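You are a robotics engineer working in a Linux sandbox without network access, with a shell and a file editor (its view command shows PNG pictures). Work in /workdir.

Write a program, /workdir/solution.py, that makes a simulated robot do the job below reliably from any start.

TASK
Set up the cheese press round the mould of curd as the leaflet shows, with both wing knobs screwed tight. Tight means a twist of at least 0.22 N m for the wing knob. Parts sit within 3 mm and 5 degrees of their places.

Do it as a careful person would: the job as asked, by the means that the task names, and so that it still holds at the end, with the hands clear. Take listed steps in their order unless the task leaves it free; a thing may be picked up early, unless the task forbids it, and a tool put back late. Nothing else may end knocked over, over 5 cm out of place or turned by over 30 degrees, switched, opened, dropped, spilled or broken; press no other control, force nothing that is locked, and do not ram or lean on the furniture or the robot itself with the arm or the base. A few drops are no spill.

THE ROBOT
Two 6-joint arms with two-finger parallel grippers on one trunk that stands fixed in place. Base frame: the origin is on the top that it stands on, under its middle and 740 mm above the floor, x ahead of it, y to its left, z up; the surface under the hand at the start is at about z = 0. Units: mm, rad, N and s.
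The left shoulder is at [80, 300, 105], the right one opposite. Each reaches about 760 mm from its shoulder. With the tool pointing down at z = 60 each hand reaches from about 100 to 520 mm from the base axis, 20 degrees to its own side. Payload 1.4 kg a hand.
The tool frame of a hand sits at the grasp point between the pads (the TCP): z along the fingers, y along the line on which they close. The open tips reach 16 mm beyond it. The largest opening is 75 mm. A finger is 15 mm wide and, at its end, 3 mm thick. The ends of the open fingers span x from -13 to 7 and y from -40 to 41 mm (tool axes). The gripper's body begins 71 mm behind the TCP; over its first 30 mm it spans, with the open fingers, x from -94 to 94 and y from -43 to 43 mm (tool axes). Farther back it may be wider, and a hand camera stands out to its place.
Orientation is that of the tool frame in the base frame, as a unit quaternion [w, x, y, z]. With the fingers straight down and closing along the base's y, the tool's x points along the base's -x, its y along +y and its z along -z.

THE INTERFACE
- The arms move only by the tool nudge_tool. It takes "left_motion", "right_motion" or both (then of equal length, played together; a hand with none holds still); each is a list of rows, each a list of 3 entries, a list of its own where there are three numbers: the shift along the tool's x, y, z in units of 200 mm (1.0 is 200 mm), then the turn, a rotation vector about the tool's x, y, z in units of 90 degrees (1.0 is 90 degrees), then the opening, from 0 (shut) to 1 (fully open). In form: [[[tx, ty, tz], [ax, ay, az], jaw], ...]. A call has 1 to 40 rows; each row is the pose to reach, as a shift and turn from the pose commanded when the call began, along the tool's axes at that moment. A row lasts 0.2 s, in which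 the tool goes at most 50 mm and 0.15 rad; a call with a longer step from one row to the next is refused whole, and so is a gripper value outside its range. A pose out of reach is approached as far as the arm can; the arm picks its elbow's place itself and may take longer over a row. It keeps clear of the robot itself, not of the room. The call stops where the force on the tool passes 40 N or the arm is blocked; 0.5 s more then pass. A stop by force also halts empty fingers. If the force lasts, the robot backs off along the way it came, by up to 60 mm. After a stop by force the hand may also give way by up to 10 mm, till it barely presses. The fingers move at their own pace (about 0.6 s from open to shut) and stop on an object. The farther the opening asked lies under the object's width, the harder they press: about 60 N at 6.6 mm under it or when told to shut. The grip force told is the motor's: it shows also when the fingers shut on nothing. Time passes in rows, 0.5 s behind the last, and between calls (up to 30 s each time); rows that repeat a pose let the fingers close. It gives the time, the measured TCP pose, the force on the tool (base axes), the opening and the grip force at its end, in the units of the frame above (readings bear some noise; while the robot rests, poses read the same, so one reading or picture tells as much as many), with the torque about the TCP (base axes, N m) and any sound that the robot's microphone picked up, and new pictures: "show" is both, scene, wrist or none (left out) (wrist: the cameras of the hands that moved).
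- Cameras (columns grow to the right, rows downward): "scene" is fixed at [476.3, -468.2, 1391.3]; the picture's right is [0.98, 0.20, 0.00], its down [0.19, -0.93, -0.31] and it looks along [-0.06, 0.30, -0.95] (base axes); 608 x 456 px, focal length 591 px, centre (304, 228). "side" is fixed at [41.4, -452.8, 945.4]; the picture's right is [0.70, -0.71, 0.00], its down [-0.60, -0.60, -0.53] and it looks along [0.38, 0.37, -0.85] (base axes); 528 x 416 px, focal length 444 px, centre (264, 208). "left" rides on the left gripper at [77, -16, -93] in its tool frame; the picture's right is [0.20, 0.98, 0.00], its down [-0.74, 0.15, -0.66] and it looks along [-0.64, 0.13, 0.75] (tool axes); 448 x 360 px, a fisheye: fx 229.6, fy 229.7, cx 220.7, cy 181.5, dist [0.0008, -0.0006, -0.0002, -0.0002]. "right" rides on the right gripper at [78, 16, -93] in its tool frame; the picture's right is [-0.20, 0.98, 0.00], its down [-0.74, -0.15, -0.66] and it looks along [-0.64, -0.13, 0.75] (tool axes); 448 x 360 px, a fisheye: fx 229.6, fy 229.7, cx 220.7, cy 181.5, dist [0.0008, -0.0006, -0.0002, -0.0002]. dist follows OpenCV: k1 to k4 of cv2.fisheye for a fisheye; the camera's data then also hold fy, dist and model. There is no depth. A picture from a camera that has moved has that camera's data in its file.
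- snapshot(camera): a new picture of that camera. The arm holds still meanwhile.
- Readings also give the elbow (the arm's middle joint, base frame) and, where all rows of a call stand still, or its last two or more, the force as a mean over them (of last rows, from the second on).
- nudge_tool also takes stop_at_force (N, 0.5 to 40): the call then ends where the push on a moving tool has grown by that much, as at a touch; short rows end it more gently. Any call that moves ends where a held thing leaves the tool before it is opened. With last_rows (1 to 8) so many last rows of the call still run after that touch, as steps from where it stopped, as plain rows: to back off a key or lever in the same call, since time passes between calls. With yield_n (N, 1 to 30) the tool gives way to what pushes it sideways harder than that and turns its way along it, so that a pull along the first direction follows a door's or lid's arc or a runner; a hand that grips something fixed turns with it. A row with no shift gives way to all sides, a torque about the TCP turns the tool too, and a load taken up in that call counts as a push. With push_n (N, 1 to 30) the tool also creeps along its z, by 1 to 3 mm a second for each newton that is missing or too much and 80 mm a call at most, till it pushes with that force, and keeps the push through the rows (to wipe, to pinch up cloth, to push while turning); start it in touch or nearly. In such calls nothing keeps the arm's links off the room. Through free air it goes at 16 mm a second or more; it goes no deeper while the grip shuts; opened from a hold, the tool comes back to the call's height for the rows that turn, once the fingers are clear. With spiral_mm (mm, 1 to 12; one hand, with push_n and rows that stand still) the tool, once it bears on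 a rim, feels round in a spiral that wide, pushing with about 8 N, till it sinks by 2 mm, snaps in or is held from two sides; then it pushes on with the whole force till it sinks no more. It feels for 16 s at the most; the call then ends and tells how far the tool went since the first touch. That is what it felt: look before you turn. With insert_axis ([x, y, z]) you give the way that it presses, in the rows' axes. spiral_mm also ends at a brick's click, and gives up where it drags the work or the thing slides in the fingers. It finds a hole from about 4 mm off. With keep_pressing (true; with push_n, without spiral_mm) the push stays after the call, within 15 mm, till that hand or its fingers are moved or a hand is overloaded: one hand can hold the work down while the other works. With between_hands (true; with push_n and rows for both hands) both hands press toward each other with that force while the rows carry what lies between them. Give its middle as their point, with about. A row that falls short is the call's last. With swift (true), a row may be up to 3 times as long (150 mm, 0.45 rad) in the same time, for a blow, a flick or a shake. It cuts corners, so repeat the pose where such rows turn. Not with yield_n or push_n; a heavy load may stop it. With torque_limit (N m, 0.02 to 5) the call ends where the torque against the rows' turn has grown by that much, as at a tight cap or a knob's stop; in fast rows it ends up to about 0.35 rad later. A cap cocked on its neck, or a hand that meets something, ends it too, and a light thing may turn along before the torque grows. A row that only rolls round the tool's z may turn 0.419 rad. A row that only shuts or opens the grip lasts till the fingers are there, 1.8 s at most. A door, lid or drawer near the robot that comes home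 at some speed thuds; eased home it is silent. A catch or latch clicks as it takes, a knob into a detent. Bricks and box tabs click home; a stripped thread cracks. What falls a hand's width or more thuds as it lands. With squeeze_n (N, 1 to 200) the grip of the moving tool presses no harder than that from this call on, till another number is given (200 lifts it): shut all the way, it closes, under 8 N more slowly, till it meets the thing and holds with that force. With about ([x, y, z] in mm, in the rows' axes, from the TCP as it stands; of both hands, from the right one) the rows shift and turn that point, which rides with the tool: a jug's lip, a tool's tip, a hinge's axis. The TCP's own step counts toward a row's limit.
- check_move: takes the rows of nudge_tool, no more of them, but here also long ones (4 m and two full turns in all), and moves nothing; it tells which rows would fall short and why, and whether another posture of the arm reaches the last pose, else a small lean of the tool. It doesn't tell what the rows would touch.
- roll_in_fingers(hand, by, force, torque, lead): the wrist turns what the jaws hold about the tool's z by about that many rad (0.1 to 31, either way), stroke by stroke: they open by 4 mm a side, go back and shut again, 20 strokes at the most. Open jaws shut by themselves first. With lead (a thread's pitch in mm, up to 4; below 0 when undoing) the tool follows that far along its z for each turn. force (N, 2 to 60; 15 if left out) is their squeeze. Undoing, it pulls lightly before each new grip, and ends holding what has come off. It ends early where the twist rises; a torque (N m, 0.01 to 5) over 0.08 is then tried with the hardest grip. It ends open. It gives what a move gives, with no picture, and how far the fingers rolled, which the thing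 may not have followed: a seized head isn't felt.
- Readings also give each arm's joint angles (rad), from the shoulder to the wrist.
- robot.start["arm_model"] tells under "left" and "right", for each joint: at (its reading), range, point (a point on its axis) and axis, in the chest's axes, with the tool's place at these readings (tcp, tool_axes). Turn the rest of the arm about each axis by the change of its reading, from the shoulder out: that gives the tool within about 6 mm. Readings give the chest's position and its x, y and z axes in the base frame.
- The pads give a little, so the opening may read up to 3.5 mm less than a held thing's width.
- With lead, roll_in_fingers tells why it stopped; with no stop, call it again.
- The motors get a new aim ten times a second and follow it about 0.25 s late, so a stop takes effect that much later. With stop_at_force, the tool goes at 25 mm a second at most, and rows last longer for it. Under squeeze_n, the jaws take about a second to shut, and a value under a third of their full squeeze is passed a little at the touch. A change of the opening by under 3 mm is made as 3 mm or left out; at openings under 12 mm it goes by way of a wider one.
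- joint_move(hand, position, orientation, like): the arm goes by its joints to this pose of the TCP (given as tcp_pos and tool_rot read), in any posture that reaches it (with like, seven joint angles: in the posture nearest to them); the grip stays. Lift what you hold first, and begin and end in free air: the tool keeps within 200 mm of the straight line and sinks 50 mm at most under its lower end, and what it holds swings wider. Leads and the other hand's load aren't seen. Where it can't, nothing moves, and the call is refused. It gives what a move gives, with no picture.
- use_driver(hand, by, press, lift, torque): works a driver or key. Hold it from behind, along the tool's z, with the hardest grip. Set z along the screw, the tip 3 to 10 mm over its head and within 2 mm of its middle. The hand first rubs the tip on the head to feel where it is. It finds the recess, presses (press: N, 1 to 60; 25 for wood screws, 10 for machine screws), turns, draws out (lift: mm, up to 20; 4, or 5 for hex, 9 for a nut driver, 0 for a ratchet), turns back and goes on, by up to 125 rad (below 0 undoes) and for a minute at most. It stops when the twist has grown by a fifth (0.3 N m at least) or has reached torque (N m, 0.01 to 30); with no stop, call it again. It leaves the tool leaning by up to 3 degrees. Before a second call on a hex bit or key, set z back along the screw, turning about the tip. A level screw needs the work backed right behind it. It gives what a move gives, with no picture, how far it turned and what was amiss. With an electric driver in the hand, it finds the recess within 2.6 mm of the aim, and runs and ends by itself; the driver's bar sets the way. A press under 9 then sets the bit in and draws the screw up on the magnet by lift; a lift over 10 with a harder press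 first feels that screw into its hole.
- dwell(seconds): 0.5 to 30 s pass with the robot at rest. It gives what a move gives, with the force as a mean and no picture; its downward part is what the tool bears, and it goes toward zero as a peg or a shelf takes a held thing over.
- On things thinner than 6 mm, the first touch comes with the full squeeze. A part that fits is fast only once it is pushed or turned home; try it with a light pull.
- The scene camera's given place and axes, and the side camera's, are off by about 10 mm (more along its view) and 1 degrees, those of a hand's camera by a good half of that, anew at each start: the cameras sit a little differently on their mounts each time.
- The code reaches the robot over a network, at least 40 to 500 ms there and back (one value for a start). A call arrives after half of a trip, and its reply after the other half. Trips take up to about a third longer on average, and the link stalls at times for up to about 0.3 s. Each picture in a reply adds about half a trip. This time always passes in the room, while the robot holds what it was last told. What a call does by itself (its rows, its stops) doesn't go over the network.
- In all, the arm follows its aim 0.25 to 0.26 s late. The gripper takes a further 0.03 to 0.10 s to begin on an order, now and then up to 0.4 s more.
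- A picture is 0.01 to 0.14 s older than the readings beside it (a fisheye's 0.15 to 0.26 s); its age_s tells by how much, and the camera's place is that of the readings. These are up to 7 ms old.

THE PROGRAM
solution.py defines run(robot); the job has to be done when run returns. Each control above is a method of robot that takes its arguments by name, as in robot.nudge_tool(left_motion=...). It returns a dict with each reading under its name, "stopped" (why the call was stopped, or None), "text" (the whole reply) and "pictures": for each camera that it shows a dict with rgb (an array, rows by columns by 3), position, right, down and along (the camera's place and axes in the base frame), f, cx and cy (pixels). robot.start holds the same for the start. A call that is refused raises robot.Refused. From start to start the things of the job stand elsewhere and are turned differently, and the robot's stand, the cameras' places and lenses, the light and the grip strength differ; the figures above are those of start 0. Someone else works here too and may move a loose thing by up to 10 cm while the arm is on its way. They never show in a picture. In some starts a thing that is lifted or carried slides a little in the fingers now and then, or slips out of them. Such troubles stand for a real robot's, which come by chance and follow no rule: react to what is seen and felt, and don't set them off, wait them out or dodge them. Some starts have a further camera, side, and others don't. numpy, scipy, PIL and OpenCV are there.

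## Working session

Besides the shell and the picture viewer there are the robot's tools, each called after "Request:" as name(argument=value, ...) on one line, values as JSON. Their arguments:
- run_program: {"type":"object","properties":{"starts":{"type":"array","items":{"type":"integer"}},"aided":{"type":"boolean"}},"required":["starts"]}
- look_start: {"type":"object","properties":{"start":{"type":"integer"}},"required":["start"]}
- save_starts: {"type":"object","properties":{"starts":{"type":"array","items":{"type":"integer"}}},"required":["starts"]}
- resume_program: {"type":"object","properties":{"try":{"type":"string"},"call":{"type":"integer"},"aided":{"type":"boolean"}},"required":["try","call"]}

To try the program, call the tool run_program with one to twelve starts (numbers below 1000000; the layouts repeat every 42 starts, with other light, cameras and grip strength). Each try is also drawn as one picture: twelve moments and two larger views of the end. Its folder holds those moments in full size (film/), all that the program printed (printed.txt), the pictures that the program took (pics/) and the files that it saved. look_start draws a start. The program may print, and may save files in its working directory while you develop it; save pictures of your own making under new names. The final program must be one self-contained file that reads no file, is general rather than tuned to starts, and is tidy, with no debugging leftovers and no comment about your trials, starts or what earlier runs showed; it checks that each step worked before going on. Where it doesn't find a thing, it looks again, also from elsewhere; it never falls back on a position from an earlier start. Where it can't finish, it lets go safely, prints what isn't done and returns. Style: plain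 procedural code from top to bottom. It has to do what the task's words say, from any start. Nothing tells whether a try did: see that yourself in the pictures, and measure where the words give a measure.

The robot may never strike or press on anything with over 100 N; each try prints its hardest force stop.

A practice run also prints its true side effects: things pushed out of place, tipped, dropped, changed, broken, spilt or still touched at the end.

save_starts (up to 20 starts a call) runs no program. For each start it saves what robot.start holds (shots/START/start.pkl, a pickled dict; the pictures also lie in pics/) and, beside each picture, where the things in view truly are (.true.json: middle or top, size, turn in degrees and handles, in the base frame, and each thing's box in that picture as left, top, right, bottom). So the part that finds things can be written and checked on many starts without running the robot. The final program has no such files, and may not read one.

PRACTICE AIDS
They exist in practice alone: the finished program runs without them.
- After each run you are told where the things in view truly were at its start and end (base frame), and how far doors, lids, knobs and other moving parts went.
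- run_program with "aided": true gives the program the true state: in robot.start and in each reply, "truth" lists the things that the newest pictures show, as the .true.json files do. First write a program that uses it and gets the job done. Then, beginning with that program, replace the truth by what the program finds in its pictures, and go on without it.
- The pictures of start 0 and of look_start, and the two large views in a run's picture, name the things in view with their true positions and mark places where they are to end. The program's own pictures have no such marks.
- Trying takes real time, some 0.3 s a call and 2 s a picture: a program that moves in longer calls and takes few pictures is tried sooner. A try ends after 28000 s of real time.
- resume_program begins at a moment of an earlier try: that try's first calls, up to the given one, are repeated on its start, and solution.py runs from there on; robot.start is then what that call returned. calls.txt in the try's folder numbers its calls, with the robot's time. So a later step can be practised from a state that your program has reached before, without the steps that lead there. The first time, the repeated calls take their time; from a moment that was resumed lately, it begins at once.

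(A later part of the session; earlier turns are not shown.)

```bash
cd /workdir; cat > truth.py <<'E'
import json,glob,os,pickle
def truth(s):
    out=[]
    for f in sorted(glob.glob(f'/workdir/shots/{s}/pics/*.true.json')):
        for t in json.load(open(f))['things']:
            if not any(o['name']==t['name'] and o['centre']==t['centre'] for o in out): out.append(t)
    return out
def starts():
    return sorted(int(d) for d in os.listdir('/workdir/shots'))
def load(s): return pickle.load(open(f'/workdir/shots/{s}/start.pkl','rb'))
E
python3 - <<'E'
import sys; sys.path.insert(0,'/workdir')
from truth import *
names=['cheese press base','whey dish','curd mould','follower disc','pusher block','wooden pressing bar','metal cross bar','press spring','nylon washer','wing knob','gauge pin','peg board','leaflet']
for n in names:
    print('==',n)
    L=[]
    for s in starts():
        ts=[t for t in truth(s) if t['name']==n]
        L.append(f"{s}:"+";".join(f"{t['centre'][0]:.0f},{t['centre'][1]:.0f},{t['foot_top_z'][0]:.0f} y{t['yaw']:.0f}"+(f" t{t['tilt']}" if t['tilt'] else '') for t in ts))
    print(" | ".join(L))
    print(set(tuple(t['size']) for s in starts() for t in truth(s) if t['name']==n))
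print(set(t['name'] for s in starts() for t in truth(s)))
print(set(k for s in starts() for t in truth(s) for k in t))
E
```

```text
== cheese press base
0:564,102,0 y-7 | 1:440,155,0 y-79 | 2:528,-15,0 y11 | 3:517,-42,0 y7 | 4:549,174,0 y176 | 5:394,92,0 y-87 | 6:511,157,0 y-176 | 7:389,159,0 y-90 | 8:510,100,0 y5 | 9:434,61,0 y-87 | 10:420,200,0 y-90 | 11:454,41,0 y-88 | 12:486,205,0 y-2 | 13:533,154,0 y17 | 14:416,154,0 y-92 | 15:438,144,0 y-84 | 16:542,155,0 y7 | 17:496,94,0 y178 | 19:420,250,0 y-90 | 21:420,250,0 y-90 | 22:431,-64,0 y-86 | 23:435,155,0 y-95 | 24:417,147,0 y-92 | 25:426,135,0 y-97 | 26:385,104,0 y-99 | 27:516,168,0 y-167 | 28:483,197,0 y2 | 29:445,263,0 y-85 | 30:514,-6,0 y169 | 32:426,153,0 y-84 | 33:513,-229,0 y180 | 34:595,92,0 y-8 | 35:534,186,0 y166 | 36:482,71,0 y-155 | 37:530,-24,0 y-158 | 38:546,77,0 y-14 | 39:418,159,0 y-91 | 40:483,-104,0 y-179 | 41:430,162,0 y-90 | 42:564,102,0 y-7 | 43:440,155,0 y-79 | 44:528,-15,0 y11 | 60:369,216,0 y92
{(250.0, 150.0, 224.0)}
== whey dish
0:233,284,0 y85 | 1:182,472,0 y-174 | 2:239,218,0 y-21 | 3:167,131,0 y-93 | 4:269,391,0 y-16 | 5:225,300,0 y-94 | 6:181,481,0 y-41 | 7:236,450,0 y2 | 8:246,301,0 y-96 | 9:227,369,0 y35 | 10:269,511,0 y-106 | 11:224,398,0 y-41 | 12:220,426,0 y129 | 13:209,451,0 y-145 | 14:280,413,0 y28 | 15:203,437,0 y-45 | 16:305,508,0 y178 | 17:310,407,0 y-172 | 19:340,507,0 y167 | 21:166,528,0 y-149 | 22:176,174,0 y88 | 23:222,499,0 y37 | 24:231,433,0 y5 | 25:192,465,0 y116 | 26:230,366,0 y98 | 27:260,383,0 y49 | 28:271,333,0 y-91 | 29:171,500,0 y-105 | 30:237,287,0 y134 | 32:277,490,0 y-24 | 33:211,11,0 y-72 | 34:254,283,0 y94 | 35:245,361,0 y-105 | 36:222,275,0 y4 | 37:205,149,0 y-147 | 38:232,298,0 y-132 | 39:296,516,0 y-4 | 40:175,124,0 y-29 | 41:202,409,0 y120 | 42:233,284,0 y85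 | 43:182,472,0 y-174 | 44:239,218,0 y-21 | 60:124,474,0 y17
{(120.0, 136.0, 21.0)}
== curd mould
0:305,-216,0 y-74 | 1:297,-74,0 y173 | 2:146,-417,0 y-36 | 3:352,-280,0 y-84 | 4:108,-139,0 y45 | 5:291,-304,0 y-18 | 6:256,-65,0 y-5 | 7:181,-102,0 y-99 | 8:127,-96,0 y175 | 9:291,-174,0 y-86 | 10:296,2,0 y-96 | 11:287,-143,0 y-121 | 12:230,-63,0 y139 | 13:146,8,0 y14 | 14:351,-158,0 y73 | 15:287,-102,0 y49 | 16:267,-76,0 y150 | 17:289,-175,0 y85 | 19:284,37,0 y-104 | 21:200,-42,0 y47 | 22:239,-443,0 y73 | 23:326,-87,0 y94 | 24:398,-68,0 y-11 | 25:235,-52,0 y-70 | 26:15,-136,0 y95 | 27:457,-62,0 y49 | 28:336,-65,0 y-52 | 29:233,13,0 y40 | 30:189,-225,0 y-163 | 32:146,-168,0 y143 | 33:272,-636,0 y-82 | 34:181,-181,0 y-128 | 35:303,-44,0 y-84 | 36:318,-152,0 y-178 | 37:242,-265,0 y23 | 38:356,-147,0 y-55 | 39:198,-248,0 y-3 | 40:459,-475,0 y86 | 41:186,-152,0 y-91 | 42:305,-216,0 y-74 | 43:297,-74,0 y173 | 44:146,-417,0 y-36 | 60:263,-88,0 y71
{(90.0, 90.0, 72.0)}
== follower disc
0:420,-175,0 y-90 | 1:432,-120,0 y-71 | 2:367,-292,0 y-177 | 3:469,-282,0 y-174 | 4:377,-104,0 y28 | 5:306,-148,0 y-172 | 6:31,-147,0 y6 | 7:408,-95,0 y109 | 8:423,-161,0 y-90 | 9:405,-199,0 y171 | 10:471,-21,0 y115 | 11:430,-165,0 y-78 | 12:427,-197,0 y-91 | 13:473,-61,0 y-74 | 14:479,-184,0 y-177 | 15:350,-280,0 y89 | 16:194,-231,0 y79 | 17:435,-119,0 y-167 | 19:421,36,0 y-102 | 21:282,-219,0 y-8 | 22:349,-276,0 y-80 | 23:473,-128,0 y121 | 24:605,191,0 y-113 | 25:438,-114,0 y-173 | 26:404,-317,0 y111 | 27:431,-266,0 y13 | 28:479,-79,0 y-169 | 29:386,50,0 y161 | 30:360,-253,0 y-126 | 32:443,-59,0 y66 | 33:418,-485,0 y65 | 34:445,-157,0 y29 | 35:430,-3,0 y-1 | 36:406,-284,0 y-102 | 37:397,-459,0 y-115 | 38:273,-378,0 y173 | 39:620,163,0 y66 | 40:486,-312,0 y110 | 41:298,-39,0 y10 | 42:420,-175,0 y-90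 | 43:432,-120,0 y-71 | 44:367,-292,0 y-177 | 60:427,-91,0 y-25
{(82.0, 82.0, 45.0)}
== pusher block
0:483,-45,0 y150 | 1:401,-226,0 y113 | 2:301,-450,0 y-124 | 3:429,-467,0 y146 | 4:441,33,0 y0 | 5:426,-206,0 y-47 | 6:376,-275,0 y70 | 7:325,-228,0 y4 | 8:258,-135,0 y-95 | 9:317,-381,0 y-154 | 10:320,-169,0 y-152 | 11:432,-275,0 y86 | 12:318,-194,0 y-5 | 13:492,-229,0 y-22 | 14:351,-46,0 y-93 | 15:476,-131,0 y98 | 16:436,-253,0 y-8 | 17:452,-316,0 y-80 | 19:365,-103,0 y19 | 21:323,-67,0 y174 | 22:404,-431,0 y-15 | 23:107,-80,0 y59 | 24:383,-279,0 y79 | 25:273,-192,0 y-71 | 26:203,-178,0 y-166 | 27:290,-318,0 y-28 | 28:484,-184,0 y-165 | 29:212,-113,0 y-59 | 30:222,-352,0 y-17 | 32:190,-42,0 y-7 | 33:78,-477,0 y25 | 34:354,-333,0 y-180 | 35:202,-80,0 y3 | 36:167,-168,0 y162 | 37:225,-480,0 y172 | 38:57,-120,0 y15 | 39:328,-56,0 y144 | 40:334,-603,0 y-53 | 41:400,-254,0 y-73 | 42:483,-45,0 y150 | 43:401,-226,0 y113 | 44:301,-450,0 y-124 | 60:151,-110,0 y81
{(56.0, 56.0, 26.0)}
== wooden pressing bar
0:153,-46,0 y-73 | 1:145,129,0 y91 | 2:228,-83,14 y-86 | 3:227,-108,14 y-83 | 4:248,87,14 y-83 | 5:139,2,0 y90 t29 | 6:153,-55,0 y84 | 7:162,149,14 y95 | 8:248,81,14 y-93 | 9:166,-9,0 y-97 | 10:183,-49,0 y80 | 11:144,-44,0 y-90 | 12:204,165,14 y-69 | 13:274,91,14 y112 | 14:166,7,0 y111 | 15:204,183,14 y65 | 16:150,148,0 y83 | 17:146,40,0 y-83 | 19:199,239,14 y90 | 21:214,295,14 y109 | 22:175,-109,0 y133 t28 | 23:210,191,14 y72 | 24:157,61,0 y-72 | 25:185,237,0 y-92 | 26:90,57,0 y-89 | 27:218,163,14 y-107 | 28:194,137,0 y-104 t33 | 29:208,216,14 y-92 | 30:265,-23,14 y-94 | 32:153,194,0 y-97 t28 | 33:215,-244,14 y-72 | 34:208,46,14 y-83 | 35:169,140,0 y80 t33 | 36:217,53,14 y-103 | 37:135,-137,0 y98 | 38:211,82,14 y-117 | 39:207,157,14 y-102 | 40:182,-236,0 y72 t5 | 41:205,136,14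 y-87 | 42:153,-46,0 y-73 | 43:145,129,0 y91 | 44:228,-83,14 y-86 | 60:176,204,14 y-91
{(230.0, 32.0, 19.0)}
== metal cross bar
0:298,50,14 y-90 | 1:266,135,14 y-98 | 2:294,-78,14 y-86 | 3:293,-100,14 y-83 | 4:313,94,14 y-83 | 5:245,69,14 y-92 | 6:254,153,14 y-82 | 7:241,133,14 y-90 | 8:313,77,14 y-93 | 9:311,63,14 y-86 | 10:251,223,14 y-78 | 11:296,127,14 y-109 | 12:296,150,14 y-77 | 13:321,111,14 y-70 | 14:230,179,14 y-73 | 15:276,157,14 y-102 | 16:309,179,14 y-103 | 17:297,115,14 y-103 | 19:277,260,14 y-92 | 21:277,298,14 y-75 | 22:260,-25,14 y-65 | 23:272,212,14 y-103 | 24:245,170,14 y-78 | 25:298,150,14 y-90 | 26:254,64,14 y-90 | 27:281,143,14 y-107 | 28:313,142,14 y-88 | 29:294,237,14 y-93 | 30:327,-57,14 y-90 | 32:267,169,14 y-85 | 33:278,-223,14 y-72 | 34:274,54,14 y-83 | 35:274,147,14 y-101 | 36:282,38,14 y-103 | 37:329,-33,14 y-88 | 38:270,53,14 y-117 | 39:271,143,14 y-102 | 40:282,-142,14 y-109 | 41:271,139,14 y-87 | 42:298,50,14 y-90 | 43:266,135,14 y-98 | 44:294,-78,14 y-86 | 60:242,203,14 y-91
{(230.0, 28.0, 10.0)}
== press spring
0:570,246,0 y-157;323,464,0 y0 | 1:479,596,0 y38;349,419,0 y107 | 2:524,159,0 y156;440,216,10 y-176 | 3:473,408,0 y-85;556,338,0 y-11 | 4:395,363,10 y-23;520,436,0 y107 | 5:326,485,0 y36;200,437,0 y-175 | 6:384,519,0 y84;206,359,0 y-101 | 7:512,202,0 y103;519,425,0 y-52 | 8:460,321,10 y-55;569,295,0 y-36 | 9:195,245,0 y-72;522,473,0 y-15 | 10:546,284,0 y-102;566,397,0 y-83 | 11:562,223,0 y-70;350,383,0 y90 | 12:289,576,0 y-178;341,405,0 y13 | 13:340,482,0 y102;584,583,0 y115 | 14:547,147,0 y-91;607,389,0 y114 | 15:329,447,0 y-84;531,541,-4 y-22 t90 | 16:505,281,0 y-19;561,385,-4 y-103 t90 | 17:466,243,-4 y110 t90;400,231,0 y-138 | 19:531,303,0 y165;420,627,0 y75 | 21:548,251,0 y-53;599,318,0 y139 | 22:367,129,0 y157;549,-90,0 y-133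 | 23:349,317,0 y19;626,324,0 y-176 | 24:612,349,0 y174;614,543,0 y-3 | 25:509,610,0 y23;572,290,0 y16 | 26:571,66,0 y-25;176,232,0 y-119 | 27:401,365,10 y22;561,365,0 y91 | 28:322,473,0 y-151;454,394,10 y23 | 29:559,455,0 y-61;297,412,0 y145 | 30:635,256,0 y129;142,107,0 y92 | 32:623,254,0 y80;588,130,0 y-25 | 33:648,41,0 y31;317,120,0 y53 | 34:606,244,0 y-168;272,407,0 y107 | 35:279,470,0 y-145;335,502,0 y-161 | 36:334,375,0 y-168;354,417,0 y176 | 37:426,273,10 y95;521,389,0 y58 | 38:580,314,0 y-76;360,251,0 y81 | 39:459,408,10 y180;264,361,0 y-93 | 40:556,23,0 y147;481,284,0 y18 | 41:590,536,0 y-53;599,350,0 y-146 | 42:570,246,0 y-157;323,464,0 y0 | 43:479,596,0 y38;349,419,0 y107 | 44:524,159,0 y156;440,216,10 y-176 | 60:220,612,0 y-18;382,424,0 y-106
{(22.0, 22.0, 38.0)}
== nylon washer
0:374,399,20 y-82;381,349,20 y-82 | 1:422,485,20 y-90;422,435,20 y-90 | 2:400,316,20 y-89;401,266,20 y-89 | 3:459,256,20 y-83;465,206,20 y-83 | 4:399,503,20 y-90;399,453,20 y-90 | 5:424,438,20 y-87;426,388,20 y-87 | 6:397,437,20 y-78;408,388,20 y-78 | 7:389,481,20 y-93;387,431,20 y-93 | 8:405,420,20 y-84;410,370,20 y-84 | 9:432,382,20 y-87;435,332,20 y-87 | 10:406,563,20 y-91;405,513,20 y-91 | 11:415,419,20 y-91;414,369,20 y-91 | 12:439,502,20 y-86;442,453,20 y-86 | 13:528,495,20 y-100;520,446,20 y-100 | 14:421,490,20 y-86;424,440,20 y-86 | 15:448,480,20 y-80;457,430,20 y-80 | 16:470,510,20 y-100;461,461,20 y-100 | 17:465,396,20 y-69;483,349,20 y-69 | 19:522,615,20 y-103;510,567,20 y-103 | 21:485,624,20 y-106;471,576,20 y-106 | 22:559,288,20 y-127;529,248,20 y-127 | 23:415,497,20 y-91;414,447,20 y-91 | 24:399,521,20 y-95;395,471,20 y-95 | 25:499,504,20 y-95;495,455,20 y-95 | 26:396,438,20 y-93;394,388,20 y-93 | 27:442,523,20 y-103;431,474,20 y-103 | 28:422,483,20 y-76;435,434,20 y-76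 | 29:372,604,20 y-81;379,555,20 y-81 | 30:438,335,20 y-111;420,289,20 y-111 | 32:462,525,20 y-86;465,475,20 y-86 | 33:422,85,20 y-90;422,35,20 y-90 | 34:420,381,20 y-87;423,331,20 y-87 | 35:467,530,20 y-105;454,482,20 y-105 | 36:426,389,20 y-94;423,340,20 y-94 | 37:388,309,20 y-94;385,259,20 y-94 | 38:422,385,20 y-90;422,335,20 y-90 | 39:507,496,20 y-104;496,447,20 y-104 | 40:409,204,20 y-102;399,155,20 y-102 | 41:359,527,20 y-84;365,478,20 y-84 | 42:374,399,20 y-82;381,349,20 y-82 | 43:422,485,20 y-90;422,435,20 y-90 | 44:400,316,20 y-89;401,266,20 y-89 | 60:516,443,20 y-97;510,394,20 y-97
{(26.0, 26.0, 5.0)}
== wing knob
0:238,-358,0 y123 t90;391,-51,0 y167 t90 | 1:163,-69,0 y-114 t90;271,-200,0 y179 t90 | 2:421,-431,0 y112 t90;157,-234,0 y35 t90 | 3:131,-180,0 y9 t90;273,-409,0 y-22 t90 | 4:127,30,0 y57 t90;403,-303,0 y147 t90 | 5:133,-150,0 y17 t90;40,-149,0 y95 t90 | 6:396,-167,0 y-3 t90;264,-208,0 y-13 t90 | 7:94,-124,0 y85 t90;126,-216,0 y-85 t90 | 8:452,-272,0 y146 t90;404,-53,0 y-30 t90 | 9:121,-217,-5 y-129 t90;304,-286,0 y-71 t90 | 10:346,-255,0 y-160 t90;297,-92,0 y-153 t90 | 11:240,-283,0 y-86 t90;321,-380,0 y110 t90 | 12:240,-226,0 y-21 t90;498,54,0 y-100 t90 | 13:362,-309,0 y157 t90;287,-92,0 y-21 t90 | 14:400,-260,0 y-8 t90;213,-290,0 y25 t90 | 15:160,-172,0 y-163 t90;403,-52,0 y44 t90 | 16:154,-41,0 y98 t90;473,-169,0 y-3 t90 | 17:257,-295,0 y-76 t90;124,-121,0 y-144 t90 | 19:207,-127,0 y-102 t90;54,107,0 y-84 t90 | 21:414,-72,0 y82 t90;322,71,0 y-176 t90 | 22:506,-247,0 y179 t90;236,-324,0 y48 t90 | 23:513,-223,0 y-154 t90;173,-237,0 y34 t90 | 24:290,-343,0 y40 t90;107,-93,0 y-87 t90 | 25:455,-266,0 y18 t90;397,-271,0 y101 t90 | 26:129,-127,0 y-96 t90;325,-122,0 y129 t90 | 27:317,-73,0 y16 t90;110,16,0 y88 t90 | 28:281,-299,0 y125 t90;104,-146,0 y27 t90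 | 29:505,-54,0 y-165 t90;496,32,0 y-31 t90 | 30:516,-227,0 y-76 t90;337,-381,0 y-42 t90 | 32:479,-269,0 y135 t90;361,-208,0 y73 t90 | 33:247,-419,0 y149 t90;245,-495,0 y-137 t90 | 34:452,-42,0 y169 t90;219,-291,0 y11 t90 | 35:301,-178,0 y-110 t90;171,-195,0 y-141 t90 | 36:430,-150,0 y-67 t90;251,-267,0 y-163 t90 | 37:414,-261,0 y52 t90;381,-347,0 y-96 t90 | 38:254,-290,0 y-90 t90;486,-84,0 y167 t90 | 39:449,-284,0 y123 t90;474,-61,0 y-125 t90 | 40:288,-298,0 y-92 t90;362,-317,0 y127 t90 | 41:307,-317,0 y-145 t90;128,-37,0 y-6 t90 | 42:238,-358,0 y123 t90;391,-51,0 y167 t90 | 43:163,-69,0 y-114 t90;271,-200,0 y179 t90 | 44:421,-431,0 y112 t90;157,-234,0 y35 t90 | 60:321,38,0 y-171 t90;113,167,0 y-124 t90
{(48.0, 19.0, 24.0)}
== gauge pin
0:450,258,10 y-82 | 1:478,335,10 y-90 | 2:458,167,10 y-89 | 3:532,113,10 y-83 | 4:456,354,10 y-90 | 5:486,291,10 y-87 | 6:484,303,10 y-78 | 7:437,328,10 y-93 | 8:477,277,10 y-84 | 9:496,235,10 y-87 | 10:459,412,10 y-91 | 11:469,268,10 y-91 | 12:504,356,10 y-86 | 13:558,338,10 y-100 | 14:487,344,10 y-86 | 15:530,342,10 y-80 | 16:499,353,10 y-100 | 17:572,277,10 y-69 | 19:541,456,10 y-103 | 21:497,465,10 y-106 | 22:513,135,10 y-127 | 23:469,347,10 y-91 | 24:441,367,10 y-95 | 25:542,350,10 y-95 | 26:445,285,10 y-93 | 27:464,364,10 y-103 | 28:514,351,10 y-76 | 29:450,464,10 y-81 | 30:435,175,10 y-111 | 32:529,379,10 y-86 | 33:478,-65,10 y-90 | 34:484,234,10 y-87 | 35:483,371,10 y-105 | 36:472,236,10 y-94 | 37:434,156,10 y-94 | 38:478,235,10 y-90 | 39:527,337,10 y-104 | 40:433,45,10 y-102 | 41:431,384,10 y-84 | 42:450,258,10 y-82 | 43:478,335,10 y-90 | 44:458,167,10 y-89 | 60:552,287,10 y-97
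{(18.0, 18.0, 86.0)}
== peg board
0:412,329,0 y-82 | 1:450,410,0 y-90 | 2:429,241,0 y-89 | 3:496,185,0 y-83 | 4:427,429,0 y-90 | 5:455,364,0 y-87 | 6:441,370,0 y-78 | 7:413,404,0 y-93 | 8:441,349,0 y-84 | 9:464,308,0 y-87 | 10:433,488,0 y-91 | 11:442,344,0 y-91 | 12:471,429,0 y-86 | 13:543,417,0 y-100 | 14:454,417,0 y-86 | 15:489,411,0 y-80 | 16:484,431,0 y-100 | 17:519,336,0 y-69 | 19: | 21: | 22:536,211,0 y-127 | 23:442,422,0 y-91 | 24:420,444,0 y-95 | 25:521,427,0 y-95 | 26:421,362,0 y-93 | 27:453,444,0 y-103 | 28:468,417,0 y-76 | 29:411,534,0 y-81 | 30:437,255,0 y-111 | 32:495,452,0 y-86 | 33:450,10,0 y-90 | 34:452,308,0 y-87 | 35:475,451,0 y-105 | 36:449,313,0 y-94 | 37:411,232,0 y-94 | 38:450,310,0 y-90 | 39:517,416,0 y-104 | 40:421,124,0 y-102 | 41:395,456,0 y-84 | 42:412,329,0 y-82 | 43:450,410,0 y-90 | 44:429,241,0 y-89 | 60:534,365,0 y-97
{(200.0, 110.0, 35.0)}
== leaflet
0:662,-279,0 y-86 | 1:626,-243,0 y-91 | 2:644,-411,0 y-89 | 3: | 4:638,-222,0 y-84 | 5:606,-221,0 y-90 | 6:575,-197,0 y-99 | 7:598,-156,0 y-93 | 8:641,-260,0 y-98 | 9:639,-251,0 y-90 | 10:667,-124,0 y-89 | 11:627,-318,0 y-87 | 12: | 13:666,-190,0 y-93 | 14: | 15: | 16:643,-181,0 y-85 | 17: | 19:647,-91,0 y-87 | 21:627,-69,0 y-92 | 22:661,-366,0 y-93 | 23: | 24: | 25: | 26:607,-216,0 y-89 | 27:654,-172,0 y-93 | 28: | 29: | 30:664,-378,0 y-86 | 32: | 33: | 34:637,-281,0 y-92 | 35:641,-187,0 y-90 | 36:607,-292,0 y-91 | 37:615,-433,0 y-94 | 38:627,-261,0 y-89 | 39:633,-183,0 y-89 | 40: | 41: | 42:662,-279,0 y-86 | 43:626,-243,0 y-91 | 44:644,-411,0 y-89 | 60:
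{(420.0, 193.0, 265.0)}
{'gauge pin', 'wing knob', 'wooden pressing bar', 'whey dish', 'leaflet', 'pusher block', 'curd mould', 'press spring', 'cheese press base', 'follower disc', 'bar rest', 'nylon washer', 'metal cross bar', 'peg board'}
{'name', 'box', 'yaw', 'centre', 'tilt', 'foot_top_z', 'size'}
```

View /workdir/runs/004_start4/pics/000_scene.png

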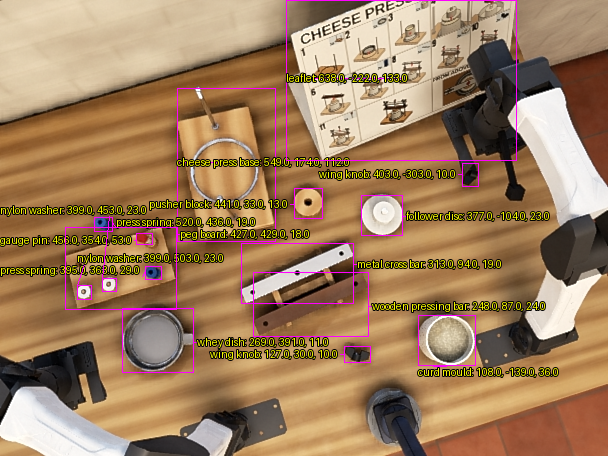

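```bash
cd /workdir; pip list 2>/dev/null | head -60; free -g; cat > kin0.py <<'E'
import numpy as np
from scipy.spatial.transform import Rotation as Rot
from truth import *
def fk(m,q,chest):
    R=np.eye(3); t=np.zeros(3)
    for i in range(7):
        a=np.array(m['axis'][i]); 
        if not a.any(): continue
        a=a/np.linalg.norm(a)
        p=np.array(m['point'][i]); Ri=Rot.from_rotvec(a*(q[i]-m['at'][i])).as_matrix()
        t=t+R@(p-Ri@p); R=R@Ri
    return R@np.array(m['tcp'])+t+chest, R@np.array(m['tool_axes']).T
if __name__=='__main__':
    np.set_printoptions(precision=3,suppress=True,linewidth=150)
    for s in [0,4,1]:
        d=load(s)
        for h in ['left','right']:
            m=d['arm_model'][h]
            q=[0,0,0,np.pi/2,np.pi/2,np.pi/2,0]
            p,R=fk(m,q,np.array(d['chest position']))
            print(s,h,p,R.round(3).tolist())
            # points at this config
            R=np.eye(3); t=np.zeros(3)
            for i in range(7):
                a=np.array(m['axis'][i]); 
                if not a.any(): continue
                p=np.array(m['point'][i]); print('   ',i,R@p+t+[0,0,105],R@a)
                Ri=Rot.from_rotvec(a/np.linalg.norm(a)*(q[i]-m['at'][i])).as_matrix()
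                t=t+R@(p-Ri@p); R=R@Ri
E
python3 kin0.py; python3 - <<'E'
import sys; sys.path.insert(0,'/workdir')
from truth import *
import numpy as np
for s in starts():
    d=load(s)
    print(s,d['left_tcp_pos'],d['right_tcp_pos'],d['chest position'],[ (c,p['rgb'].shape[:2],p['f'],p['position'].round().tolist() if c in('scene','side') else '') for c,p in d['pictures'].items()])
E
```

```text
               total        used        free      shared  buff/cache   available
Mem:               3           0           3           0           0           3
Swap:              0           0           0
0 left [280.926 300.059 188.41 ] [[-1.0, 0.0, -0.0], [-0.0, 1.0, -0.0], [0.0, -0.0, -1.0]]
    0 [ 60.  300.   64.1] [ 0.  0. -1.]
    1 [ 80.002 299.93  105.   ] [-0.  1.  0.]
    3 [ 79.962 300.017 368.992] [-0.  1. -0.]
    4 [325.018 299.922 428.956] [-0.  1. -0.]
    5 [364.493 299.969 355.011] [ 1.  0. -0.]
    6 [325.015 300.001 319.747] [0. 0. 1.]
0 right [ 280.917 -299.903  188.426] [[-1.0, -0.0, -0.0], [-0.0, 1.0, 0.0], [0.0, 0.0, -1.0]]
    0 [  60.  -300.    64.1] [0. 0. 1.]
    1 [  80.001 -300.023  105.   ] [-0.  1.  0.]
    3 [  79.945 -300.014  369.058] [-0.  1. -0.]
    4 [ 324.993 -299.924  429.007] [-0.  1. -0.]
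    5 [ 364.457 -299.95   355.018] [-1. -0.  0.]
    6 [ 325.002 -299.982  319.684] [-0.  0. -1.]
4 left [280.981 299.991 188.717] [[-1.0, 0.0, 0.0], [0.0, 1.0, -0.0], [-0.0, 0.0, -1.0]]
    0 [ 60.  300.   64.1] [ 0.  0. -1.]
    1 [ 79.99  300.027 105.   ] [-0.  1.  0.]
    3 [ 79.976 299.961 369.005] [-0.  1.  0.]
    4 [324.958 300.022 429.031] [-0.  1.  0.]
    5 [364.44  299.968 355.055] [ 1. -0.  0.]
    6 [324.96  300.023 319.72 ] [-0.  0.  1.]
4 right [ 281.037 -300.003  188.677] [[-1.0, 0.0, -0.0], [0.0, 1.0, -0.0], [0.0, -0.0, -1.0]]
    0 [  60.  -300.    64.1] [0. 0. 1.]
    1 [  80.001 -299.978  105.   ] [0. 1. 0.]
    3 [  80.005 -299.999  369.019] [ 0.  1. -0.]
    4 [ 325.003 -299.937  428.97 ] [ 0.  1. -0.]
    5 [ 364.492 -299.979  355.041] [-1. -0.  0.]
    6 [ 325.008 -299.966  319.755] [-0. -0. -1.]
1 left [281.108 300.023 188.619] [[-1.0, 0.0, 0.0], [-0.0, 1.0, 0.0], [-0.0, -0.0, -1.0]]
    0 [ 60.  300.   64.1] [ 0.  0. -1.]
    1 [ 80.026 299.974 105.   ] [-0.  1.  0.]
    3 [ 80.027 299.981 369.074] [-0.  1. -0.]
    4 [325.021 300.041 429.01 ] [-0.  1. -0.]
    5 [364.517 300.028 355.08 ] [1. 0. 0.]
    6 [325.019 299.991 319.692] [-0. -0.  1.]
1 right [ 281.105 -300.04   188.583] [[-1.0, -0.0, -0.0], [0.0, 1.0, -0.0], [0.0, -0.0, -1.0]]
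    0 [  60.  -300.    64.1] [0. 0. 1.]
    1 [  80.002 -299.93   105.   ] [0. 1. 0.]
    3 [  80.032 -299.958  369.055] [0. 1. 0.]
    4 [ 324.96  -299.955  429.073] [ 0.  1. -0.]
    5 [ 364.523 -299.993  354.986] [-1.  0.  0.]
    6 [ 324.954 -300.016  319.747] [-0. -0. -1.]
0 [397.8, 292.4, 113.6] [398.4, -292.7, 121.3] [-0.1, 0.1, 104.7] [('scene', (456, 608), 591.4, [476.0, -468.0, 1391.0]), ('right', (360, 448), 229.6, ''), ('left', (360, 448), 229.6, ''), ('side', (416, 528), 443.6, [41.0, -453.0, 945.0])]
1 [214.9, 515.5, 127.8] [397.7, -293.5, 121.4] [0.1, -0.0, 104.9] [('scene', (456, 608), 515.5, [564.0, 193.0, 1156.0]), ('right', (360, 448), 229.6, ''), ('left', (360, 448), 229.6, ''), ('side', (416, 528), 571.5, [-293.0, -1084.0, 1351.0])]
2 [397.8, 293.2, 115.6] [398.9, -294.3, 123.2] [-0.1, -0.1, 105.0] [('scene', (456, 608), 626.4, [-59.0, -58.0, 1411.0]), ('right', (360, 448), 229.6, ''), ('left', (360, 448), 229.6, ''), ('side', (416, 528), 571.5, [441.0, -1250.0, 1440.0])]
3 [397.2, 292.9, 112.8] [399.0, -293.5, 121.1] [0.1, -0.1, 104.9] [('scene', (456, 608), 493.5, [628.0, 63.0, 1133.0]), ('right', (360, 448), 229.6, ''), ('left', (360, 448), 229.6, ''), ('side', (416, 528), 466.7, [-138.0, -635.0, 864.0])]
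4 [203.9, 517.4, 113.5] [398.7, -294.2, 122.0] [0.0, -0.0, 105.0] [('scene', (456, 608), 563.9, [239.0, 111.0, 1129.0]), ('right', (360, 448), 229.6, ''), ('left', (360, 448), 229.6, ''), ('side', (416, 528), 571.5, [-103.0, -526.0, 1246.0])]
5 [395.7, 293.2, 113.2] [397.5, -293.0, 121.3] [-0.0, 0.1, 105.1] [('scene', (456, 608), 588.4, [585.0, 161.0, 1084.0]), ('right', (360, 448), 229.6, ''), ('left', (360, 448), 229.6, ''), ('side', (416, 528), 571.5, [-190.0, -1185.0, 1268.0])]
6 [399.0, 293.2, 118.5] [399.1, -293.9, 126.3] [-0.1, -0.1, 105.0] [('scene', (456, 608), 487.0, [-131.0, 204.0, 1087.0]), ('right', (360, 448), 229.6, ''), ('left', (360, 448), 229.6, ''), ('side', (416, 528), 571.5, [-209.0, -772.0, 1056.0])]
7 [292.9, 372.3, 113.0] [398.9, -293.3, 121.6] [-0.0, 0.1, 104.9] [('scene', (456, 608), 588.5, [250.0, 380.0, 1434.0]), ('right', (360, 448), 229.6, ''), ('left', (360, 448), 229.6, ''), ('side', (416, 528), 571.5, [-471.0, 1060.0, 1358.0])]
8 [398.1, 293.4, 112.4] [398.2, -293.8, 121.4] [0.0, -0.1, 105.2] [('scene', (456, 608), 551.6, [275.0, -161.0, 1072.0]), ('right', (360, 448), 229.6, ''), ('left', (360, 448), 229.6, ''), ('side', (416, 528), 571.5, [-464.0, -656.0, 1459.0])]
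9 [398.3, 293.2, 113.4] [398.8, -293.5, 121.6] [-0.1, 0.2, 105.0] [('scene', (456, 608), 540.0, [3.0, -114.0, 1084.0]), ('right', (360, 448), 229.6, ''), ('left', (360, 448), 229.6, ''), ('side', (416, 528), 538.2, [-261.0, -527.0, 721.0])]
10 [206.3, 517.5, 123.8] [398.0, -294.7, 121.5] [0.0, 0.1, 105.0] [('scene', (456, 608), 580.7, [76.0, -109.0, 1090.0]), ('right', (360, 448), 229.6, ''), ('left', (360, 448), 229.6, ''), ('side', (416, 528), 478.8, [614.0, 814.0, 800.0])]
11 [397.7, 293.7, 112.9] [398.0, -293.2, 121.0] [-0.1, -0.0, 105.2] [('scene', (456, 608), 440.4, [371.0, 342.0, 1113.0]), ('right', (360, 448), 229.6, ''), ('left', (360, 448), 229.6, ''), ('side', (416, 528), 486.8, [27.0, -508.0, 976.0])]
12 [398.4, 293.7, 113.2] [397.8, -294.0, 121.0] [0.2, 0.2, 105.1] [('scene', (456, 608), 543.7, [652.0, 295.0, 1092.0]), ('right', (360, 448), 229.6, ''), ('left', (360, 448), 229.6, ''), ('side', (416, 528), 571.5, [-208.0, 794.0, 1192.0])]
13 [236.5, 494.9, 111.8] [397.8, -293.0, 121.0] [-0.1, 0.1, 105.0] [('scene', (456, 608), 398.6, [400.0, 511.0, 1073.0]), ('right', (360, 448), 229.6, ''), ('left', (360, 448), 229.6, ''), ('side', (416, 528), 571.5, [-72.0, -588.0, 1190.0])]
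14 [338.1, 284.8, 146.9] [397.1, -293.3, 127.5] [0.0, -0.3, 104.9] [('scene', (456, 608), 477.3, [428.0, 356.0, 1082.0]), ('right', (360, 448), 229.6, ''), ('left', (360, 448), 229.6, ''), ('side', (416, 528), 431.0, [82.0, -653.0, 724.0])]
15 [305.8, 293.6, 122.7] [398.9, -293.6, 121.7] [0.1, 0.0, 105.0] [('scene', (456, 608), 422.3, [163.0, 387.0, 1112.0]), ('right', (360, 448), 229.6, ''), ('left', (360, 448), 229.6, ''), ('side', (416, 528), 457.1, [-271.0, -411.0, 802.0])]
16 [214.3, 511.7, 112.9] [398.1, -294.5, 121.8] [0.3, 0.1, 105.0] [('scene', (456, 608), 522.2, [70.0, 242.0, 1127.0]), ('right', (360, 448), 229.6, ''), ('left', (360, 448), 229.6, ''), ('side', (416, 528), 571.5, [-48.0, -707.0, 1160.0])]
17 [398.4, 293.9, 117.9] [397.3, -293.4, 125.3] [0.1, -0.0, 104.8] [('scene', (456, 608), 463.2, [225.0, 6.0, 1162.0]), ('right', (360, 448), 229.6, ''), ('left', (360, 448), 229.6, ''), ('side', (416, 528), 571.5, [-180.0, -548.0, 1278.0])]
19 [172.3, 540.0, 113.2] [399.0, -293.8, 121.2] [0.2, -0.1, 105.2] [('scene', (456, 608), 572.6, [26.0, 281.0, 1112.0]), ('right', (360, 448), 229.6, ''), ('left', (360, 448), 229.6, ''), ('side', (416, 528), 571.5, [-176.0, 924.0, 1164.0])]
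21 [305.9, 293.7, 122.1] [398.4, -293.6, 126.3] [0.1, 0.1, 104.8] [('scene', (456, 608), 528.1, [457.0, 108.0, 1143.0]), ('right', (360, 448), 229.6, ''), ('left', (360, 448), 229.6, ''), ('side', (416, 528), 517.5, [-242.0, 747.0, 1232.0])]
22 [397.0, 293.5, 105.7] [397.7, -293.0, 120.6] [0.1, -0.1, 105.1] [('scene', (456, 608), 405.9, [407.0, -73.0, 1121.0]), ('right', (360, 448), 229.6, ''), ('left', (360, 448), 229.6, ''), ('side', (416, 528), 571.5, [-393.0, -1206.0, 1266.0])]
23 [306.5, 293.6, 139.7] [399.4, -293.2, 120.7] [-0.1, -0.1, 105.0] [('scene', (456, 608), 481.6, [409.0, 285.0, 1152.0]), ('right', (360, 448), 229.6, ''), ('left', (360, 448), 229.6, ''), ('side', (416, 528), 571.5, [-159.0, -851.0, 956.0])]
24 [306.9, 293.8, 142.7] [396.3, -293.9, 126.0] [0.0, 0.0, 105.0] [('scene', (456, 608), 453.8, [684.0, 262.0, 1104.0]), ('right', (360, 448), 229.6, ''), ('left', (360, 448), 229.6, ''), ('side', (416, 528), 571.5, [-535.0, 1303.0, 1103.0])]
25 [398.7, 298.4, 105.7] [398.8, -294.4, 121.5] [0.0, 0.2, 105.2] [('scene', (456, 608), 589.4, [514.0, 559.0, 1413.0]), ('right', (360, 448), 229.6, ''), ('left', (360, 448), 229.6, ''), ('side', (416, 528), 540.2, [-179.0, 762.0, 1232.0])]
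26 [397.7, 293.5, 114.2] [398.8, -293.1, 122.5] [-0.1, 0.1, 104.9] [('scene', (456, 608), 573.9, [67.0, -277.0, 1036.0]), ('right', (360, 448), 229.6, ''), ('left', (360, 448), 229.6, ''), ('side', (416, 528), 470.7, [-247.0, 596.0, 721.0])]
27 [225.1, 504.4, 112.6] [398.7, -293.6, 121.5] [0.1, -0.1, 104.9] [('scene', (456, 608), 412.3, [398.0, 391.0, 1056.0]), ('right', (360, 448), 229.6, ''), ('left', (360, 448), 229.6, ''), ('side', (416, 528), 571.5, [-256.0, -739.0, 937.0])]
28 [398.4, 292.2, 115.1] [397.5, -294.2, 122.5] [0.0, -0.0, 105.0] [('scene', (456, 608), 444.3, [386.0, 326.0, 1082.0]), ('right', (360, 448), 229.6, ''), ('left', (360, 448), 229.6, ''), ('side', (416, 528), 571.5, [-147.0, 886.0, 1055.0])]
29 [173.0, 539.4, 118.7] [395.8, -294.0, 126.8] [0.1, -0.0, 104.9] [('scene', (456, 608), 437.6, [105.0, 358.0, 1078.0]), ('right', (360, 448), 229.6, ''), ('left', (360, 448), 229.6, ''), ('side', (416, 528), 477.0, [-109.0, -254.0, 910.0])]
30 [398.2, 293.1, 112.8] [399.0, -293.7, 121.1] [0.1, -0.1, 104.9] [('scene', (456, 608), 613.3, [71.0, -49.0, 1109.0]), ('right', (360, 448), 229.6, ''), ('left', (360, 448), 229.6, ''), ('side', (416, 528), 571.5, [-54.0, 815.0, 1063.0])]
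32 [312.0, 294.9, 124.4] [397.2, -293.4, 122.0] [0.2, 0.1, 104.9] [('scene', (456, 608), 554.6, [4.0, 244.0, 1060.0]), ('right', (360, 448), 229.6, ''), ('left', (360, 448), 229.6, ''), ('side', (416, 528), 426.8, [699.0, -259.0, 947.0])]
33 [398.4, 292.6, 137.1] [342.1, -285.7, 153.4] [0.0, 0.0, 105.0] [('scene', (456, 608), 495.5, [264.0, -359.0, 1187.0]), ('right', (360, 448), 229.6, ''), ('left', (360, 448), 229.6, ''), ('side', (416, 528), 514.9, [-261.0, 337.0, 760.0])]
34 [398.5, 293.6, 112.9] [398.8, -294.0, 120.9] [-0.1, 0.1, 104.8] [('scene', (456, 608), 454.5, [396.0, -116.0, 1091.0]), ('right', (360, 448), 229.6, ''), ('left', (360, 448), 229.6, ''), ('side', (416, 528), 478.6, [135.0, -864.0, 350.0])]
35 [210.0, 514.8, 112.7] [397.6, -293.6, 121.2] [-0.0, -0.0, 104.8] [('scene', (456, 608), 460.7, [334.0, 328.0, 1099.0]), ('right', (360, 448), 229.6, ''), ('left', (360, 448), 229.6, ''), ('side', (416, 528), 424.6, [103.0, -407.0, 934.0])]
36 [397.6, 293.8, 112.7] [398.0, -294.0, 121.3] [-0.1, 0.0, 105.0] [('scene', (456, 608), 533.3, [133.0, -52.0, 1093.0]), ('right', (360, 448), 229.6, ''), ('left', (360, 448), 229.6, ''), ('side', (416, 528), 466.6, [-164.0, -725.0, 496.0])]
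37 [397.1, 294.1, 113.3] [398.6, -293.3, 121.1] [-0.0, 0.0, 105.1] [('scene', (456, 608), 528.3, [411.0, -157.0, 1148.0]), ('right', (360, 448), 229.6, ''), ('left', (360, 448), 229.6, ''), ('side', (416, 528), 571.5, [-306.0, -964.0, 881.0])]
38 [398.2, 293.4, 113.0] [398.3, -293.6, 121.1] [0.0, -0.1, 105.0] [('scene', (456, 608), 489.0, [82.0, -81.0, 1079.0]), ('right', (360, 448), 229.6, ''), ('left', (360, 448), 229.6, ''), ('side', (416, 528), 571.5, [-460.0, -1025.0, 1260.0])]
39 [215.4, 509.7, 138.7] [398.0, -293.3, 121.3] [0.0, 0.1, 105.0] [('scene', (456, 608), 496.6, [314.0, 363.0, 1112.0]), ('right', (360, 448), 229.6, ''), ('left', (360, 448), 229.6, ''), ('side', (416, 528), 571.5, [-222.0, -759.0, 1526.0])]
40 [394.4, 293.7, 116.3] [398.6, -293.2, 121.7] [0.0, -0.1, 105.1] [('scene', (456, 608), 626.4, [550.0, 17.0, 1454.0]), ('right', (360, 448), 229.6, ''), ('left', (360, 448), 229.6, ''), ('side', (416, 528), 571.5, [-530.0, -1378.0, 1032.0])]
41 [306.1, 293.8, 131.8] [398.5, -294.0, 121.2] [-0.1, -0.0, 105.0] [('scene', (456, 608), 626.4, [-36.0, 291.0, 1448.0]), ('right', (360, 448), 229.6, ''), ('left', (360, 448), 229.6, ''), ('side', (416, 528), 571.5, [255.0, 1104.0, 1052.0])]
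42 [397.7, 292.7, 113.4] [398.3, -292.9, 121.4] [-0.1, 0.0, 105.1] [('scene', (456, 608), 520.4, [295.0, -243.0, 1100.0]), ('right', (360, 448), 229.6, ''), ('left', (360, 448), 229.6, ''), ('side', (416, 528), 571.5, [-274.0, 648.0, 499.0])]
43 [215.2, 515.9, 127.7] [397.6, -293.6, 121.3] [0.1, -0.1, 104.9] [('scene', (456, 608), 626.4, [37.0, 92.0, 1171.0]), ('right', (360, 448), 229.6, ''), ('left', (360, 448), 229.6, ''), ('side', (416, 528), 497.0, [83.0, -680.0, 788.0])]
44 [397.6, 293.1, 115.5] [398.9, -294.3, 123.0] [0.0, 0.0, 104.9] [('scene', (456, 608), 626.4, [-128.0, -125.0, 1387.0]), ('right', (360, 448), 229.6, ''), ('left', (360, 448), 229.6, ''), ('side', (416, 528), 571.5, [-669.0, -1109.0, 1098.0])]
60 [397.3, 299.2, 109.4] [398.5, -294.3, 120.9] [0.1, -0.0, 105.1] [('scene', (456, 608), 626.4, [571.0, 334.0, 1434.0]), ('right', (360, 448), 229.6, ''), ('left', (360, 448), 229.6, ''), ('side', (416, 528), 524.6, [-251.0, 754.0, 1209.0])]
```

```bash
cd /workdir; mkdir -p src; cat > src/k.py <<'E'
import numpy as np
import cv2
from scipy.spatial.transform import Rotation as Rot

SIDE = {"left": 1.0, "right": -1.0}
Q_LOW = np.array([-2.583, -1.535, 0.035, -1.535, 0.035, -2.059])
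Q_HIGH = np.array([3.019, 2.059, 3.054, 1.535, 3.106, 2.059])
UPPER, FORE, FORE_BEND = 264.0, np.hypot(245.0, 60.0), np.arctan2(60.0, 245.0)
WRIST, TCP_OFFSET = 74.0, np.array([44.0, 0.0, 166.4])
DOWN = np.diag([-1.0, 1.0, -1.0])


def rot(v):
    return cv2.Rodrigues(np.asarray(v, float))[0]


def rotvec(R):
    return Rot.from_matrix(R).as_rotvec()


def rx(a):
    return rot([a, 0, 0])


def ry(a):
    return rot([0, a, 0])


def rz(a):
    return rot([0, 0, a])


def pose(R, p):
    T = np.eye(4)
    T[:3, :3], T[:3, 3] = R, p
    return T


def inv(T):
    return pose(T[:3, :3].T, -T[:3, :3].T @ T[:3, 3])


def unit(v):
    v = np.asarray(v, float)
    return v / np.linalg.norm(v)


def wrap(a):
    return (a + np.pi) % (2 * np.pi) - np.pi


def fk(hand, q):
    s = SIDE[hand]
    A = rz(-s * q[0])
    def ray(a):
        return np.array([np.sin(a), 0.0, np.cos(a)])
    pitch = q[1] + q[2] + q[3]
    w = np.array([20.0, 0, 105.0]) + UPPER * ray(q[1]) + FORE * ray(q[1] + q[2] - FORE_BEND) + WRIST * ray(pitch)
    R = A @ ry(pitch - np.pi) @ rx(s * (q[4] - np.pi / 2)) @ rz(s * q[5]) @ DOWN
    return pose(R, np.array([60.0, 300.0 * s, 0]) + A @ w + R @ TCP_OFFSET)


def ik(hand, T):
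    """Joint angles for tool poses of shape (..., 4, 4); NaN where the arm is too short."""
    s = SIDE[hand]
    R = T[..., :3, :3]
    w = T[..., :3, 3] - R @ TCP_OFFSET - np.array([60.0, 300.0 * s, 105.0])
    yaw = np.arctan2(w[..., 1], w[..., 0])
    c, n = np.cos(yaw)[..., None], np.sin(yaw)[..., None]
    out, side, up = c * R[..., 0, :] + n * R[..., 1, :], c * R[..., 1, :] - n * R[..., 0, :], R[..., 2, :]
    lean = np.arcsin(np.clip(side[..., 2], -1, 1))
    pitch = np.pi - np.arctan2(out[..., 2], -up[..., 2])
    roll = np.arctan2(-side[..., 0], side[..., 1])
    r = np.hypot(w[..., 0], w[..., 1]) - 20.0 - WRIST * np.sin(pitch)
    z = w[..., 2] - WRIST * np.cos(pitch)
    with np.errstate(invalid="ignore"):
        bend = np.arccos((r * r + z * z - UPPER ** 2 - FORE ** 2) / (2 * UPPER * FORE))
    q1 = np.arctan2(r, z) - np.arctan2(FORE * np.sin(bend), UPPER + FORE * np.cos(bend))
    q2 = bend + FORE_BEND
    return np.stack([-s * yaw, q1, q2, pitch - q1 - q2, np.pi / 2 + s * lean, s * roll], -1)


def joint_margin(q):
    return np.nan_to_num(np.minimum(q - Q_LOW, Q_HIGH - q).min(-1), nan=-1.0)
E
python3 - <<'E'
import sys; sys.path[:0]=['/workdir','/workdir/src']
from k import *
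from truth import *
np.set_printoptions(precision=3,suppress=True,linewidth=150)
for s in [0,4,19]:
    d=load(s)
    for h in SIDE:
        q=np.delete(d[h+'_joint angles'],2)
        T=fk(h,q); w,x,y,z=d[h+'_tool_rot']
        print(T[:3,3]-d[h+'_tcp_pos'],np.degrees(rotvec(T[:3,:3].T@Rot.from_quat([x,y,z,w]).as_matrix())), ik(h,T)-q)
rng=np.random.default_rng(0)
for h in SIDE:
    q=np.array([.3,.5,1.2,.6,1.0,.9]); print(ik(h,fk(h,q))-q)
# min forward tilt per radius & height (roll 0)
for z in [100,150,180,215,240]:
    row=[]
    for r in [300,350,400,450,500,550,600,650,700]:
        ok=[t for t in range(-30,91) if joint_margin(ik('left',pose(ry(-np.radians(t))@DOWN,[60+r,300,z])))>0.05]
        ok2=[t for t in range(-30,91) if joint_margin(ik('left',pose(ry(-np.radians(t))@rz(np.pi/2)@DOWN,[60+r,300,z])))>0.05]
        row.append(f"{r}:{ok[0] if ok else None}/{ok2[0] if ok2 else None}")
    print(z,row)
# azimuth range with horizontal closing axis
print('azimuth ranges, z=215; tilt>0 camera below, tilt<0 camera above')
for r in [350,450,550,650]:
    for t in [20,30,45,60,-30,-45,-60]:
        ok=[a for a in range(-180,181,5) if joint_margin(ik('left',pose(rz(np.radians(a))@ry(-np.radians(t))@DOWN,[60+r,300,215])))>0.05 and a>=0]
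        print(r,t,(ok[0],ok[-1]) if ok else None,end=' | ')
    print()
E
```

```text
[-0.315 -0.159 -0.34 ] [-0.094 -0.153 -0.051] [ 0. -0.  0. -0.  0.  0.]
[ 0.253 -0.537  0.012] [-0.024  0.137 -0.064] [-0.  0. -0.  0.  0. -0.]
[-0.331 -0.053  0.02 ] [-0.04  -0.025 -0.061] [-0. -0.  0. -0.  0. -0.]
[-0.068 -0.041 -0.063] [-0.023  0.025 -0.005] [-0. -0.  0.  0.  0. -0.]
[-0.133 -0.136 -0.154] [ 0.035 -0.047  0.001] [-0.  0. -0.  0.  0. -0.]
[ 0.141 -0.176  0.002] [ 0.033  0.025 -0.062] [-0. -0.  0. -0.  0. -0.]
[-0.  0. -0.  0. -0.  0.]
[-0.  0. -0.  0. -0.  0.]
100 ['300:-11/-13', '350:-6/-9', '400:0/-4', '450:7/1', '500:16/8', '550:27/17', '600:38/28', '650:49/39', '700:61/51']
150 ['300:-1/-3', '350:3/0', '400:8/3', '450:14/8', '500:23/14', '550:33/23', '600:43/33', '650:53/44', '700:65/56']
180 ['300:6/4', '350:9/5', '400:13/8', '450:19/13', '500:27/18', '550:37/27', '600:46/37', '650:57/47', '700:69/59']
215 ['300:13/11', '350:15/12', '400:19/14', '450:25/18', '500:32/24', '550:42/32', '600:51/41', '650:61/51', '700:73/64']
240 ['300:19/16', '350:20/16', '400:24/18', '450:29/22', '500:36/27', '550:45/35', '600:55/45', '650:64/55', '700:76/67']
azimuth ranges, z=215; tilt>0 camera below, tilt<0 camera above
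350 20 (0, 40) | 350 30 (0, 60) | 350 45 (0, 65) | 350 60 (0, 65) | 350 -30 (115, 130) | 350 -45 (110, 130) | 350 -60 (110, 130) | 
450 20 None | 450 30 (0, 40) | 450 45 (0, 60) | 450 60 (0, 65) | 450 -30 (125, 125) | 450 -45 (115, 125) | 450 -60 (110, 120) | 
550 20 None | 550 30 None | 550 45 (0, 25) | 550 60 (0, 50) | 550 -30 None | 550 -45 None | 550 -60 (120, 120) | 
650 20 None | 650 30 None | 650 45 None | 650 60 None | 650 -30 None | 650 -45 None | 650 -60 None | 
```

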